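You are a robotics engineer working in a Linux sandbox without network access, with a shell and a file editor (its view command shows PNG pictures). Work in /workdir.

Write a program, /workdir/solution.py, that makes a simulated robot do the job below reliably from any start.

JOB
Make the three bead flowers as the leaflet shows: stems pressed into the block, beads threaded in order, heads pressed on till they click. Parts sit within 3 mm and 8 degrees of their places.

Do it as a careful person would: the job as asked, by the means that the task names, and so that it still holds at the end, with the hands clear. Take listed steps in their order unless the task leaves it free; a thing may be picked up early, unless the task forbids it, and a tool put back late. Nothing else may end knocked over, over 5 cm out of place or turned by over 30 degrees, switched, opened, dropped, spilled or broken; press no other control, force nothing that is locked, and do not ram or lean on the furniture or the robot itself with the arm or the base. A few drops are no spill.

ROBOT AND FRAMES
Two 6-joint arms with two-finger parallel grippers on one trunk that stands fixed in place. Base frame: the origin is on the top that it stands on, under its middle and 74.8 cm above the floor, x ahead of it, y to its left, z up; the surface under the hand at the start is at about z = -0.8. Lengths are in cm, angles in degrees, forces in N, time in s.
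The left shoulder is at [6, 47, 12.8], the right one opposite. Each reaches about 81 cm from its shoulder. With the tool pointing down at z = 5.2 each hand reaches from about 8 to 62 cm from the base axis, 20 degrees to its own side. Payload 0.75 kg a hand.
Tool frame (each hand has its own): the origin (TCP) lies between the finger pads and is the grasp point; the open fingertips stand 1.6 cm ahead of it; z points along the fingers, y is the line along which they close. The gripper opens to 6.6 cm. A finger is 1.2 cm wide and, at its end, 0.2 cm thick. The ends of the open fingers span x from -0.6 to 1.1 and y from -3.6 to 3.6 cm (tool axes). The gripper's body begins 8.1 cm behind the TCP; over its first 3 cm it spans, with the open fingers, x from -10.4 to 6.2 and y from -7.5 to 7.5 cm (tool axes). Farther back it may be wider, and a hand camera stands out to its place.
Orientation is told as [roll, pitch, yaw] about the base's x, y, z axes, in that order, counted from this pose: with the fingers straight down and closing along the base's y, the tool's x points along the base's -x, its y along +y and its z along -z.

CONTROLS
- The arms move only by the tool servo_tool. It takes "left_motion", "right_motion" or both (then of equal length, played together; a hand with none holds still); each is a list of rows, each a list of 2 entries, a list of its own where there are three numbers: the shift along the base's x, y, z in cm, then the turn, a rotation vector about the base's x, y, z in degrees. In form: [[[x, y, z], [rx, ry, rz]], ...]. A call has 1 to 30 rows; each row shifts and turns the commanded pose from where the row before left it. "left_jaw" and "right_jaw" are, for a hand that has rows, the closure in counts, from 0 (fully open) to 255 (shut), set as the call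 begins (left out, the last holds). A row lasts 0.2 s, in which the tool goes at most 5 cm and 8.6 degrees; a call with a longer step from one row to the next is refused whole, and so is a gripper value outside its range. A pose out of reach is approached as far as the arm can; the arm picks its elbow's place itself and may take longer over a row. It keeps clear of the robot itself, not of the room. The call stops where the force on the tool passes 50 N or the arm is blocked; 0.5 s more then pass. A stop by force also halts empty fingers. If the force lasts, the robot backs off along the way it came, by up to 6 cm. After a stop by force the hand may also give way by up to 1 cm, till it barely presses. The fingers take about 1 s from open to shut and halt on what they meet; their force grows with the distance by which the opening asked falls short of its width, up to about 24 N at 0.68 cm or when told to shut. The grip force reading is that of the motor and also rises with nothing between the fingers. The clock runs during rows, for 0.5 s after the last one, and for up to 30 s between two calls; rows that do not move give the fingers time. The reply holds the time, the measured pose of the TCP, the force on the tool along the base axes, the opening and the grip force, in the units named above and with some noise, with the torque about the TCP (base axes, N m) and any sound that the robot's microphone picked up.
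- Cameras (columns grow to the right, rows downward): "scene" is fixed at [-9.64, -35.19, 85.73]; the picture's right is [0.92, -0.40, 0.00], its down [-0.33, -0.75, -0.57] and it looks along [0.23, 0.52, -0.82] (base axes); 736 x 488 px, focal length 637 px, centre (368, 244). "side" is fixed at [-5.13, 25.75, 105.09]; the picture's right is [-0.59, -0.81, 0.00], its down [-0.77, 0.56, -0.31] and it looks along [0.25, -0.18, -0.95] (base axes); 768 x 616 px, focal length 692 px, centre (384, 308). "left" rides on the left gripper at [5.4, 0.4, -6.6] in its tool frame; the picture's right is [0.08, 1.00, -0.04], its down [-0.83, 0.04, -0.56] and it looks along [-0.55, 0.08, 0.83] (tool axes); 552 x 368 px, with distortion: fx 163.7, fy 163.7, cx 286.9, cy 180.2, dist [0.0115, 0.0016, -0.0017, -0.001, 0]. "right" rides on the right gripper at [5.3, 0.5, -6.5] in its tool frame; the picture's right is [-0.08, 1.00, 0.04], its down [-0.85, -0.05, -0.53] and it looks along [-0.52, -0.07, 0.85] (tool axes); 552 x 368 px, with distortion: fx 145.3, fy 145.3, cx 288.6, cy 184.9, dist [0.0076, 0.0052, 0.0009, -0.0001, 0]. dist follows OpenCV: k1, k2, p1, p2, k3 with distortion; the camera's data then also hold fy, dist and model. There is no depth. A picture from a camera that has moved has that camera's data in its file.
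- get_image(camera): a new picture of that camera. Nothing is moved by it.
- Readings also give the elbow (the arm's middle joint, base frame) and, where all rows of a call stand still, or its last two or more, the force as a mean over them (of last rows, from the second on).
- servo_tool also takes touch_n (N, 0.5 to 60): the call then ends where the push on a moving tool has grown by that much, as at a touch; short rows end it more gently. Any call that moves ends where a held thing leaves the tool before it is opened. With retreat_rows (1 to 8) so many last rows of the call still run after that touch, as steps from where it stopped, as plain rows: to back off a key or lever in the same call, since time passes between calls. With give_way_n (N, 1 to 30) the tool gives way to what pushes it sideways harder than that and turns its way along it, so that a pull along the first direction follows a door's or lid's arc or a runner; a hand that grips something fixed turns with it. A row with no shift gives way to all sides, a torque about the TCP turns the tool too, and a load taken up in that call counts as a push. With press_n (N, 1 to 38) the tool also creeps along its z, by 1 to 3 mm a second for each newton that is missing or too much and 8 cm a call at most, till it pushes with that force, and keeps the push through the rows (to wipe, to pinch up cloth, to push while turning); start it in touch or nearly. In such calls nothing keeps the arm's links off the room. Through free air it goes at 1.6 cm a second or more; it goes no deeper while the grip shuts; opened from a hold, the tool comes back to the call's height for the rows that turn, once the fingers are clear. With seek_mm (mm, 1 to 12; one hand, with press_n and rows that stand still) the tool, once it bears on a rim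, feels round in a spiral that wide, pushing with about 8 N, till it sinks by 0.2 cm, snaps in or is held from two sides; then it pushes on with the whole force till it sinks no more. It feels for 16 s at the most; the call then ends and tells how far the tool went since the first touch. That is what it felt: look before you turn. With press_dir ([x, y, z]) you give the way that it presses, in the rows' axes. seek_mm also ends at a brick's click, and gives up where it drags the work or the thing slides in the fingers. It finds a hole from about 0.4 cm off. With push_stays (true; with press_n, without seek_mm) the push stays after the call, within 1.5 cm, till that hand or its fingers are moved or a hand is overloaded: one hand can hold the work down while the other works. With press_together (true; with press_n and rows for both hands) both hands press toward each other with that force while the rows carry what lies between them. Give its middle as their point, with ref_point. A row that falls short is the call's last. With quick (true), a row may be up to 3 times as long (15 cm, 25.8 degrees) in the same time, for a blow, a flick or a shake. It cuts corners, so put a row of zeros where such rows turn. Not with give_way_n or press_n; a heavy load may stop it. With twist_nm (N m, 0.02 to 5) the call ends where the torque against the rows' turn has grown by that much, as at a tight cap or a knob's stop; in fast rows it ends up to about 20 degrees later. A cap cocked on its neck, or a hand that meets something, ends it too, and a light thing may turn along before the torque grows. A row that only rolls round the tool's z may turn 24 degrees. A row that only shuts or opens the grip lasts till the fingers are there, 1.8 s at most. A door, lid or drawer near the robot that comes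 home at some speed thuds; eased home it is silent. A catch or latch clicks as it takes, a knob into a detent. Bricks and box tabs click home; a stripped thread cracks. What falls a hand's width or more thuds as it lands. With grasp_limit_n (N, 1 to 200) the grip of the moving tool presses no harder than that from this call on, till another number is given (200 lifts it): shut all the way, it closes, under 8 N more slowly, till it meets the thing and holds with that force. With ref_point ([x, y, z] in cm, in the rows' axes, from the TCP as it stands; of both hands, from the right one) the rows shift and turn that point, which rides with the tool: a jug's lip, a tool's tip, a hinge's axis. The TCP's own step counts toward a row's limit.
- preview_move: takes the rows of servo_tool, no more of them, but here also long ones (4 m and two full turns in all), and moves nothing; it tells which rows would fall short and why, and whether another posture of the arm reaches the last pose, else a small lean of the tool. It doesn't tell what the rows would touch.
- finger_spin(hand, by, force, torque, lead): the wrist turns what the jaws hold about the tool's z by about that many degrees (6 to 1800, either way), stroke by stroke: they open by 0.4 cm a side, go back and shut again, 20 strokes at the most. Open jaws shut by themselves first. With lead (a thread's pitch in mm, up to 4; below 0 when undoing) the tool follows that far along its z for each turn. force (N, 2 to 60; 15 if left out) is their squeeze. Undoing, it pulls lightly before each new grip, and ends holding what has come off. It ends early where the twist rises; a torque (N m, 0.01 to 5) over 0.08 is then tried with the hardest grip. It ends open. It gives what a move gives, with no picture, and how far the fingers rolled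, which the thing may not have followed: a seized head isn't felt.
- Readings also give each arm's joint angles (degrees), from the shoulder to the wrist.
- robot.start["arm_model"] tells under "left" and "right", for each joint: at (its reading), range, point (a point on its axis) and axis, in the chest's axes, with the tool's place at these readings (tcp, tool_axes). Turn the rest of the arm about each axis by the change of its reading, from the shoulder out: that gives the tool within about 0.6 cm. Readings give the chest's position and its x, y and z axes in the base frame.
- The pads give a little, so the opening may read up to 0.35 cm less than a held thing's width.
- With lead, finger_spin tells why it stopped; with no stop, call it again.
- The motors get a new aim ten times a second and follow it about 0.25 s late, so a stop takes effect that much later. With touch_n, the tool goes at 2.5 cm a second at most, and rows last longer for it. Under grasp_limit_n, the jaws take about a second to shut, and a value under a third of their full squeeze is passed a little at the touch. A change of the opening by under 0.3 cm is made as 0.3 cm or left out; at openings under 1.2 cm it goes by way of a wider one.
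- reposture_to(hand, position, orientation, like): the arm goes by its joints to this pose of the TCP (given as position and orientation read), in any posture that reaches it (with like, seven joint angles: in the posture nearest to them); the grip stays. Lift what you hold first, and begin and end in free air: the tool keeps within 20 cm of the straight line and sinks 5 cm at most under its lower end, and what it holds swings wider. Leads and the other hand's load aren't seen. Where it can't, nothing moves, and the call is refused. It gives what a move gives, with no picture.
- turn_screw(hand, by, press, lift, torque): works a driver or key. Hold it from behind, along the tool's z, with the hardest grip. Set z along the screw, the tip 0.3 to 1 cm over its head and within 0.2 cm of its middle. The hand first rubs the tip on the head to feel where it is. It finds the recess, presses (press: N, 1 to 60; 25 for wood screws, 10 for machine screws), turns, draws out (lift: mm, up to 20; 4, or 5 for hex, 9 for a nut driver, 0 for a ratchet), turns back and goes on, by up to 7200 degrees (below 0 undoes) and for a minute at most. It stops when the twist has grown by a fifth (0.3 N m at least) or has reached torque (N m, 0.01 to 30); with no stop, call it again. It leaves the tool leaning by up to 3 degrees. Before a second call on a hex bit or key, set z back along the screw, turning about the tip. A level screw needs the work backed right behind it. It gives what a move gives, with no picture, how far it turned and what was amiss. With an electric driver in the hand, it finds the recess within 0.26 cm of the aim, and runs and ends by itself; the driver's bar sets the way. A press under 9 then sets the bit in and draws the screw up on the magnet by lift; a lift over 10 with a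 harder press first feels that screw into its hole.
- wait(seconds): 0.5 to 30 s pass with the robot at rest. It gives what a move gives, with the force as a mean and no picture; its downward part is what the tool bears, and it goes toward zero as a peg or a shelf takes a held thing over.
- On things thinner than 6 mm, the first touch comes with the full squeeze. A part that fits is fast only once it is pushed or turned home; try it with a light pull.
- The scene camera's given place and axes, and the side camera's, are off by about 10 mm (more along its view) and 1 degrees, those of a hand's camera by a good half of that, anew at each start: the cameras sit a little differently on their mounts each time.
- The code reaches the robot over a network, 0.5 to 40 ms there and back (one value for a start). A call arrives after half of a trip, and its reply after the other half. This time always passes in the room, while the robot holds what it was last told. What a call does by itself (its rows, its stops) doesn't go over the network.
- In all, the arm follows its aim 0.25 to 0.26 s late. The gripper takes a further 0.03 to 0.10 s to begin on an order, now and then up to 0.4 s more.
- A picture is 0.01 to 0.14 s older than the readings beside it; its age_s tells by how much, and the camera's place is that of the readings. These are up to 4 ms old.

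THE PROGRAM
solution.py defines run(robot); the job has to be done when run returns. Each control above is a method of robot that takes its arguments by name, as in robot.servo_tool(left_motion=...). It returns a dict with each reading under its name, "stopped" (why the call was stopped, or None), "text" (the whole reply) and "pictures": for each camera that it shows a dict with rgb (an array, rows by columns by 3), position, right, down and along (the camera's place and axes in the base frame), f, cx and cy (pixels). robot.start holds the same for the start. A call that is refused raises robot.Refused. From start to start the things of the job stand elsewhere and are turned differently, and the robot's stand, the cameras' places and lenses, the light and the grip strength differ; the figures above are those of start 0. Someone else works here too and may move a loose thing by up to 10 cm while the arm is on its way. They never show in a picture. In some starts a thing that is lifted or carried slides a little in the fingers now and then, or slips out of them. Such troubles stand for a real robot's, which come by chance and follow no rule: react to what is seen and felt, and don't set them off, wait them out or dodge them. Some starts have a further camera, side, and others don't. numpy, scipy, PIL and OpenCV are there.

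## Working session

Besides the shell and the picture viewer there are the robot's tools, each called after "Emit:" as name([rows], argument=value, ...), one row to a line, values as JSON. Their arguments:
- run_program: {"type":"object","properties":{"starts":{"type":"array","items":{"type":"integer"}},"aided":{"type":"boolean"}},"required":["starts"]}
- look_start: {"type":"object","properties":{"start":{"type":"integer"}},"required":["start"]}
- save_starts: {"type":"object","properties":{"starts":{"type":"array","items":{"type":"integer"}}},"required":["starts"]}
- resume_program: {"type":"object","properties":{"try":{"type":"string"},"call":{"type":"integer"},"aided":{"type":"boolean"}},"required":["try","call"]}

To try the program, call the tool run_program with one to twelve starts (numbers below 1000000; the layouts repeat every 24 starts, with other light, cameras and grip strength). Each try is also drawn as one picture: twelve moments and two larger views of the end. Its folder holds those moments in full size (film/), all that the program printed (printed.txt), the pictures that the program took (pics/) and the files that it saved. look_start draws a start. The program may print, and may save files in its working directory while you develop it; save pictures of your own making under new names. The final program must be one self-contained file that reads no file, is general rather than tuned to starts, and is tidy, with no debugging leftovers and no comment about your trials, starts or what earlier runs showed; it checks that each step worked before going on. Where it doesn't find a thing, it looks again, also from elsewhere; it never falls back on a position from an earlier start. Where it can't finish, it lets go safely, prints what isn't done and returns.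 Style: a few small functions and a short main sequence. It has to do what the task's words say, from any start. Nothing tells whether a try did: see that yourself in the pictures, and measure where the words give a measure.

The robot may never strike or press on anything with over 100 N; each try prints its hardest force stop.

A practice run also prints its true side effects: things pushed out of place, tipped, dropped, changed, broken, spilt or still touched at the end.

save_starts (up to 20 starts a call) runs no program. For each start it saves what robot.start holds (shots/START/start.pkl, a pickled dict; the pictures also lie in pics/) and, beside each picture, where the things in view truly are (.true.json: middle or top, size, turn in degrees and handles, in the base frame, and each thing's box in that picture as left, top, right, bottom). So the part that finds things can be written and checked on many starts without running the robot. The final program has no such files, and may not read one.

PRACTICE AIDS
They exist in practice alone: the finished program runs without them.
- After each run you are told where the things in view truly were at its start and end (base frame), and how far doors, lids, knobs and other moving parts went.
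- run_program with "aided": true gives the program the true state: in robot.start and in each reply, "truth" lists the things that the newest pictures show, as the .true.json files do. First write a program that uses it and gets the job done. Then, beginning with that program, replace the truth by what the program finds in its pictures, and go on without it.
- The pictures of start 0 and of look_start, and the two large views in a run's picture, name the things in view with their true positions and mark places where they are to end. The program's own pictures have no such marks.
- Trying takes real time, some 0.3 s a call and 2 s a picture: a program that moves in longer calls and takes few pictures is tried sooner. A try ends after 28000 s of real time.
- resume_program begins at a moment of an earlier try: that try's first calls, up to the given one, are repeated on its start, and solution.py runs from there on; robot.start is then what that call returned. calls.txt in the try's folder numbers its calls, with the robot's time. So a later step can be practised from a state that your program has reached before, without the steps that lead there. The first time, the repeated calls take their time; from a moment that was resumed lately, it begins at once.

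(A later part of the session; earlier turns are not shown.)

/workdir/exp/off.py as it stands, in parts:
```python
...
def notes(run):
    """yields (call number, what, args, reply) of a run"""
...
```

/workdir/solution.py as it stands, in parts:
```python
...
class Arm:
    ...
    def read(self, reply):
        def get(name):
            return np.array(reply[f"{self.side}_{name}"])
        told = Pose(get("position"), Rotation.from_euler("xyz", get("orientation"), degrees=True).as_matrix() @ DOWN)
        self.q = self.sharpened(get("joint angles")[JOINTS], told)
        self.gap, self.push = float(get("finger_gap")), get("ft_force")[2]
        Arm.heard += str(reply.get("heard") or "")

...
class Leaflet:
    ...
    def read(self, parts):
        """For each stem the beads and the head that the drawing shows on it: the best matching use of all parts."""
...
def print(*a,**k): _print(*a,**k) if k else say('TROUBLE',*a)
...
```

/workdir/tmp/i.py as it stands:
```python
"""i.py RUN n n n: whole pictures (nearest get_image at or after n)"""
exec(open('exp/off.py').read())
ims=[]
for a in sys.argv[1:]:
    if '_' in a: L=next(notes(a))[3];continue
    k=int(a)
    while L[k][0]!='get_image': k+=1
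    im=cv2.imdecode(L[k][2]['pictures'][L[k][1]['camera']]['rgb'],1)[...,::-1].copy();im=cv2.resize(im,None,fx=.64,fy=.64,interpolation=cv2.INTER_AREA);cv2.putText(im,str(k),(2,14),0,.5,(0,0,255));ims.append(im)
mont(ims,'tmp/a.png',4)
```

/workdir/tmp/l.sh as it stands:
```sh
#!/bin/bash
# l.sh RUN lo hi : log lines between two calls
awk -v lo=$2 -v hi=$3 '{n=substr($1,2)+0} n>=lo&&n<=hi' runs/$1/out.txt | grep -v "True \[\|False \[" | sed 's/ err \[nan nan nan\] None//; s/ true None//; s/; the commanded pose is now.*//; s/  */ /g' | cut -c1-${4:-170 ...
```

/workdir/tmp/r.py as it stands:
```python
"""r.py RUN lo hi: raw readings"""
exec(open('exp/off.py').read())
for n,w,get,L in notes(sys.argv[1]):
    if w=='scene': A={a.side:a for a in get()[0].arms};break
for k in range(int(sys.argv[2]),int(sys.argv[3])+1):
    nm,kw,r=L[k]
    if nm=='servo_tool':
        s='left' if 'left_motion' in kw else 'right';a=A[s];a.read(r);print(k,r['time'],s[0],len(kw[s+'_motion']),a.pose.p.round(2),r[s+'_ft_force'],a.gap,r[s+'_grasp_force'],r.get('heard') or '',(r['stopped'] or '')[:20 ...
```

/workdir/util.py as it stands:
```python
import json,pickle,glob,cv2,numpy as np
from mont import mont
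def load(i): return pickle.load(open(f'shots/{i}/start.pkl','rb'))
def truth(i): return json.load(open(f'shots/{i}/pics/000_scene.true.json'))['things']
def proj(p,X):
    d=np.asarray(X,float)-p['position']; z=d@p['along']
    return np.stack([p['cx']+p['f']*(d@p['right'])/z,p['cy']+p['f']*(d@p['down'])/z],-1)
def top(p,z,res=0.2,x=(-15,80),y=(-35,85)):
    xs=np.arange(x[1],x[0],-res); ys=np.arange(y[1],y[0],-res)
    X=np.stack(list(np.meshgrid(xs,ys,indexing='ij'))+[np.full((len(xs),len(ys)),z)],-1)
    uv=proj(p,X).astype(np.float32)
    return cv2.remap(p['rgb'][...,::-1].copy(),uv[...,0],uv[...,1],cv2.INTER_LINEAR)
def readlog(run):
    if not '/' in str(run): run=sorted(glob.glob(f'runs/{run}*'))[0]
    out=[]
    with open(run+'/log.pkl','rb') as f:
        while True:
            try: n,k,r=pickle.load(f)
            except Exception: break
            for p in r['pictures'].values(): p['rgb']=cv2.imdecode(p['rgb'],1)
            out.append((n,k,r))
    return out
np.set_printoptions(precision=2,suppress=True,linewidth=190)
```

View /workdir/runs/041_start174/film.png

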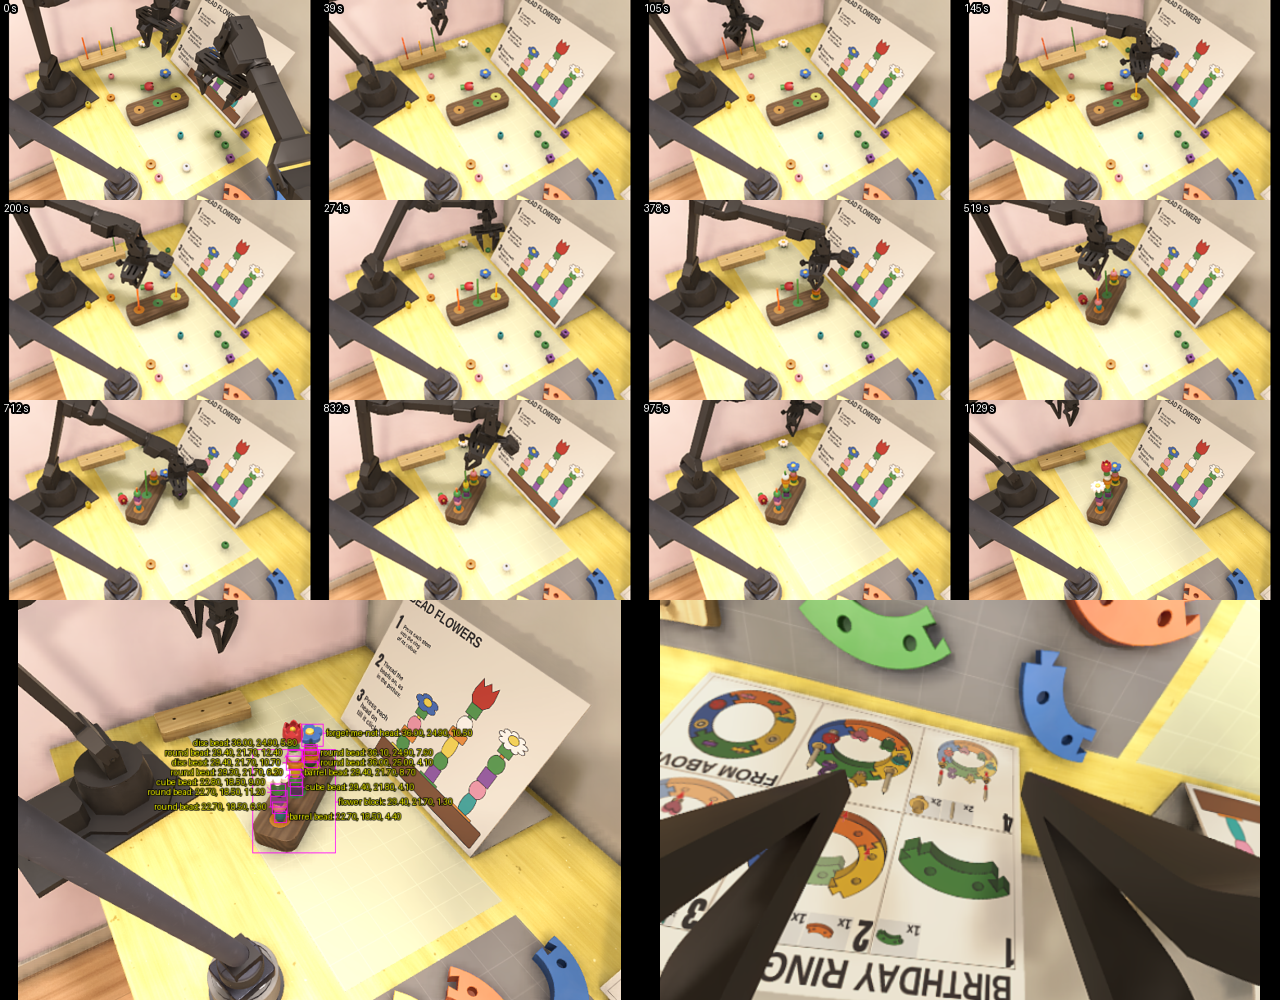

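```bash
cd /workdir; export OMP_NUM_THREADS=1; sh tmp/l.sh 041_start174 355 420 150 | head -30; python tmp/r.py 041_start174 374 410; python tmp/i.py 041_start174 371 384 388 391 393 395 405 409
```

```text
[356 376s] probe -0.02/-1 -0.33/0 -0.65/0 -0.90/-1 -1.25/-1 -1.53/-0 -1.88/1
[357 377s] in [ 0.02 -0.02 0.09] push 2.30 gap 2.40
[365 384s] sits 3 moved [-0.01 0.06 -0.04] lean 0.63 cert 0.85
[365 384s] MOVE teal bead left mount 1.81 [26.18 1.54 2.15] 0 -> [22.34 18.5 10.05] 0
[372 390s] see 3 moved [-0.02 -0.03 -0.04] lean 0.19 cert 0.81
[378 397s] grip miss [ 0.07 -0.01 0.02] gap 1.85 2.07 push 1.80
[386 404s] hold 3 mid [-0.05 -0.02 0.07] turn [-2.1 -0.4 -0. ] cert 0.75 ALT [0.71 0.61 0.57 0.75 0.7 0.41 0.43]
[386 404s] column [-0.07 -0.04 -0.05] lean [ 0.1 -0.5] share 0.77 [0.7 0.9 0.9]
[392 409s] OVER (0, 0) col [-0.01 -0.03] miss [-0.04 -0.03 0.28]
[399 415s] probe -0.14/-0 -0.38/1 -0.71/1 -0.99/0 -1.28/-0 -1.64/-0 -1.89/0
[400 417s] in [0.13 0.14 0.02] push 1.40 gap 1.85
[408 424s] sits 3 moved [0.16 0.26 0.06] lean 0.53 cert 0.70
[408 424s] MOVE pink bead left mount 2.00 [10.66 -4.01 2.02] 0 -> [22.3 18.46 12.46] 0
[415 431s] see 3 moved [-0.1 -0.47 -0.24] lean 0.12 cert 0.78
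374 392.8 l 1 [26.2   1.55  3.35] [0.5, -0.4, 0.9] 3.81 0.0  
375 393.7 l 1 [26.07  1.5   2.88] [-0.9, 1.2, 0.8] 3.81 0.0  
376 394.4 l 1 [26.07  1.49  2.66] [0.6, -1.0, 2.2] 3.81 0.1  
377 395.1 l 1 [26.23  1.49  2.15] [0.7, 0.0, 1.0] 3.81 0.0  
378 396.7 l 3 [26.2   1.46  2.13] [0.2, 0.6, 1.8] 1.85 26.4  
379 398.5 l 6 [26.08  1.52  7.5 ] [0.3, -1.5, -2.7] 1.85 26.3  
380 400.6 l 6 [22.46 18.77 20.43] [-0.2, -1.4, -0.1] 1.85 25.8  
381 401.5 l 2 [27.76 16.31 20.39] [-1.9, 3.6, -2.7] 1.85 26.3  
383 403.1 l 3 [20.95 15.47 20.45] [1.8, -4.9, 0.6] 1.85 26.0  
385 404.5 l 2 [22.63 18.54 20.42] [1.7, -4.5, 1.5] 1.85 26.1  
387 406.3 l 2 [22.6  18.66 18.44] [-0.9, -0.3, 2.7] 1.85 25.9  
388 407.1 l 1 [22.43 18.53 17.99] [-0.1, -1.8, 2.1] 1.85 26.3  
389 407.8 l 1 [22.41 18.55 17.64] [-0.3, -0.5, 2.3] 1.85 26.1  
390 408.6 l 1 [22.32 18.47 17.3 ] [0.0, -0.8, 2.3] 1.85 26.0  
391 409.3 l 1 [22.33 18.52 16.82] [-0.6, -0.3, 1.9] 1.85 26.2  
393 410.5 l 1 [22.35 18.49 16.4 ] [0.3, -0.8, 1.7] 1.85 26.1  
394 411.2 l 1 [22.36 18.51 16.16] [0.7, -1.7, 2.6] 1.85 26.2  
395 412.0 l 1 [22.4  18.48 15.83] [-0.8, 0.2, 2.9] 1.85 26.3  
396 412.7 l 1 [22.36 18.52 15.55] [-0.9, -1.5, 2.0] 1.85 25.8  
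397 413.5 l 1 [22.41 18.52 15.26] [-0.5, -1.6, 1.6] 1.85 26.0  
398 414.2 l 1 [22.37 18.53 14.9 ] [-0.7, -1.0, 1.6] 1.85 26.0  
399 414.9 l 1 [22.5  18.63 14.66] [0.3, 0.2, 2.4] 1.85 26.1  
400 416.9 l 7 [22.49 18.63 10.11] [0.8, -0.2, 1.4] 1.85 25.7  
401 418.4 l 3 [22.52 18.65 10.09] [0.6, 0.3, 1.9] 3.84 0.1  
402 420.2 l 6 [22.26 18.52 20.24] [1.6, 0.0, -1.8] 3.84 0.0  
403 421.1 l 2 [27.57 16.19 20.34] [-2.4, 4.3, -2.5] 3.84 0.0  
405 422.7 l 3 [20.77 15.4  20.46] [3.0, -4.3, 1.7] 3.84 0.0  
407 424.1 l 2 [22.42 18.46 20.4 ] [1.9, -3.8, 2.1] 3.84 0.0  
409 427.1 l 8 [10.64 -3.68  8.12] [-0.8, 6.8, -0.3] 4.25 0.1  
410 428.0 l 2 [16.55 -6.08  7.22] [-1.7, 8.9, 0.1] 4.25 0.1  
```

View /workdir/tmp/a.png

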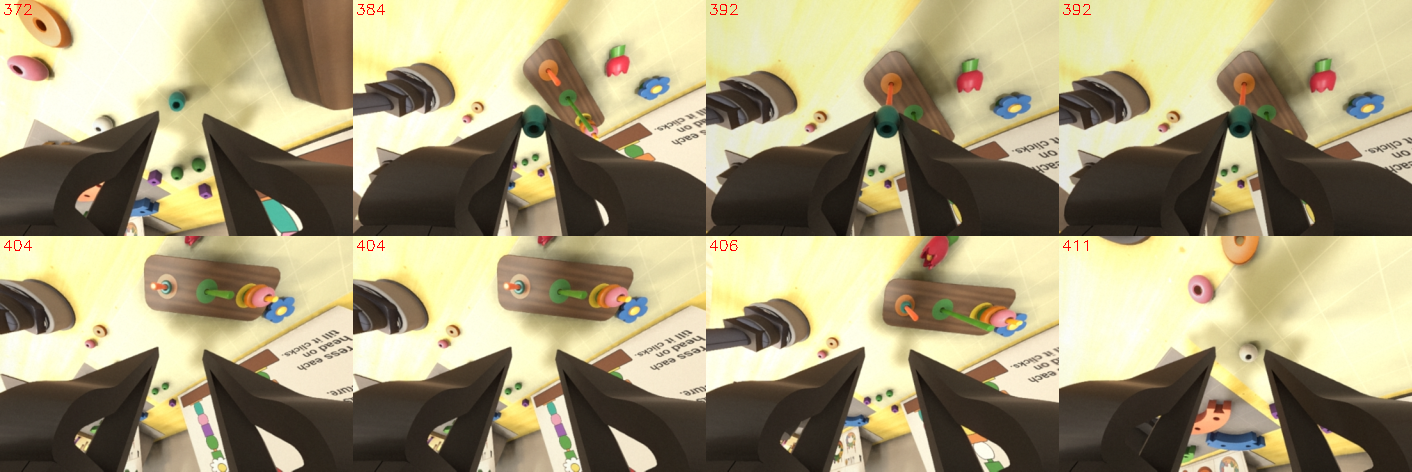

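```bash
cd /workdir; export OMP_NUM_THREADS=1; cat > tmp/mkreplay.py <<'EOF'
exec(open('exp/off.py').read())
L=next(notes(sys.argv[1]))[3]
calls=[(L[k][0],L[k][1]) for k in range(int(sys.argv[2])+1,int(sys.argv[3])+1)]
for k in range(int(sys.argv[2]),int(sys.argv[3])+1): print(k,L[k][2].get('left_wrist_torque'),L[k][2].get('left_position'),L[k][2].get('left_joint angles'))
open('solution.py','w').write('''
CALLS=%r
def run(robot):
    for name,k in [(None,None)]+CALLS:
        if name: r=getattr(robot,name)(**k);print(r['time'],r['left_position'],r['left_finger_gap'],end=' ')
        r=robot.get_image(camera='scene');print([(t['centre'],t.get('yaw'),t.get('tilt')) for t in r.get('truth',[]) if 'block' in t['name']])
'''%calls)
EOF
python tmp/mkreplay.py 041_start174 396 402;python tmp/mkreplay.py 041_start174 400 402 >/dev/null
```

```text
396 [0.07, 0.08, 0.02] [22.73, 18.06, 15.34] [59.8, -3.5, 0.0, 108.6, 0.2, 73.9, -2.2]
397 [0.03, 0.05, 0.04] [22.77, 18.06, 15.05] [59.8, -3.4, 0.0, 109.0, 0.2, 73.3, -2.2]
398 [0.02, 0.05, 0.05] [22.73, 18.07, 14.69] [59.8, -3.2, 0.0, 109.6, 0.2, 72.6, -2.2]
399 [0.09, 0.0, 0.03] [22.86, 18.18, 14.45] [59.6, -3.1, 0.0, 109.9, 0.1, 72.2, -2.2]
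400 [0.02, 0.01, 0.04] [22.79, 18.18, 9.9] [59.6, -0.1, 0.0, 115.7, 0.4, 63.3, -2.7]
401 [0.01, 0.01, -0.03] [22.82, 18.19, 9.88] [59.6, -0.1, 0.0, 115.7, 0.3, 63.2, -2.7]
402 [-0.1, 0.03, -0.06] [22.66, 18.02, 20.06] [61.2, -5.0, 0.0, 101.1, -1.8, 83.0, -0.5]
```

Emit:
resume_program(try="041_start174", call=400, aided=true)

```text
start 174: the program ran to its end; ended at 420 s after 5 calls; force stops 0; side effects: none; picture: runs/042_start174/film.png
truly, at the start (base frame, cm): flower block middle [29.5, 16.5, 1.3], turned 162.0 degrees; round bead middle [56.2, 38.2, 0.7], turned -53.0 degrees; disc bead middle [11.9, 1.1, 0.3], turned 31.0 degrees; round bead middle [26.9, 42.1, 0.7], turned -93.0 degrees; cube bead middle [31.3, -15.0, 0.7], turned 156.0 degrees; round bead middle [35.9, -6.4, 0.7], turned 144.0 degrees; barrel bead middle [11.1, 35.0, 1.0], turned 50.0 degrees; disc bead middle [19.8, 32.8, 0.3], turned -178.0 degrees; round bead middle [19.0, -7.5, 0.7], turned -146.0 degrees; barrel bead middle [26.1, 1.8, 1.0], turned -36.0 degrees; round bead middle [10.5, -4.1, 0.7], turned -2.0 degrees; cube bead middle [42.7, -12.7, 0.7], turned 79.0 degrees; round bead middle [34.2, -10.9, 0.7], turned -171.0 degrees; short stem middle [31.3, 54.6, 5.0], turned 105.0 degrees; forget-me-not head middle [43.7, 27.2, 1.2], turned -10.0 degrees; long stem middle [37.2, 52.6, 7.5], turned -108.0 degrees
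truly, at the end (base frame, cm): flower block middle [29.2, 22.2, 1.3], turned -154.0 degrees; round bead middle [35.9, 25.5, 4.1], turned -111.0 degrees; disc bead middle [11.9, 1.1, 0.3], turned 31.0 degrees; round bead middle [35.8, 25.5, 7.6], turned -70.0 degrees; cube bead middle [31.3, -15.0, 0.7], turned 156.0 degrees; round bead middle [35.9, -6.4, 0.7], turned 144.0 degrees; barrel bead middle [11.1, 35.0, 1.0], turned 50.0 degrees; disc bead middle [35.8, 25.5, 5.8], turned -94.0 degrees; round bead middle [19.0, -7.5, 0.7], turned -146.0 degrees; barrel bead middle [22.6, 19.0, 4.4], turned -42.0 degrees; round bead middle [10.5, -4.1, 0.7], turned -2.0 degrees; cube bead middle [42.7, -12.7, 0.7], turned 79.0 degrees; round bead middle [34.2, -10.9, 0.7], turned -171.0 degrees; short stem middle [35.9, 25.4, 5.5], turned 169.0 degrees; forget-me-not head middle [43.7, 27.2, 1.2], turned -10.0 degrees; long stem middle [29.2, 22.2, 7.9], turned -64.0 degrees
[([29.2, 22.2, 1.3], -154.0, 0)]
418.3 [22.84, 18.18, 9.85] 3.84 [([29.2, 22.2, 1.3], -154.0, 0)]
420.1 [22.62, 18.05, 20.03] 3.84 [([29.2, 22.2, 1.3], -154.0, 0)]
```

```bash
cd /workdir && cat mk.sh && wc -l src/*.py
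```

```text
#!/bin/bash
# mk.sh [extra files]: development build; mk.sh final: clean build
if [ "$1" = final ]; then cat src/*.py | grep -v '#DEV' > solution.py; else cat src/*.py exp/notes.py "$@" exp/dev.py > solution.py; fi
  306 src/a_arm.py
  210 src/b_view.py
   79 src/c_cal.py
  152 src/d_parts.py
  134 src/e_survey.py
  319 src/f_scene.py
  282 src/g_plan.py
  219 src/h_act.py
  166 src/i_main.py
 1867 total
```

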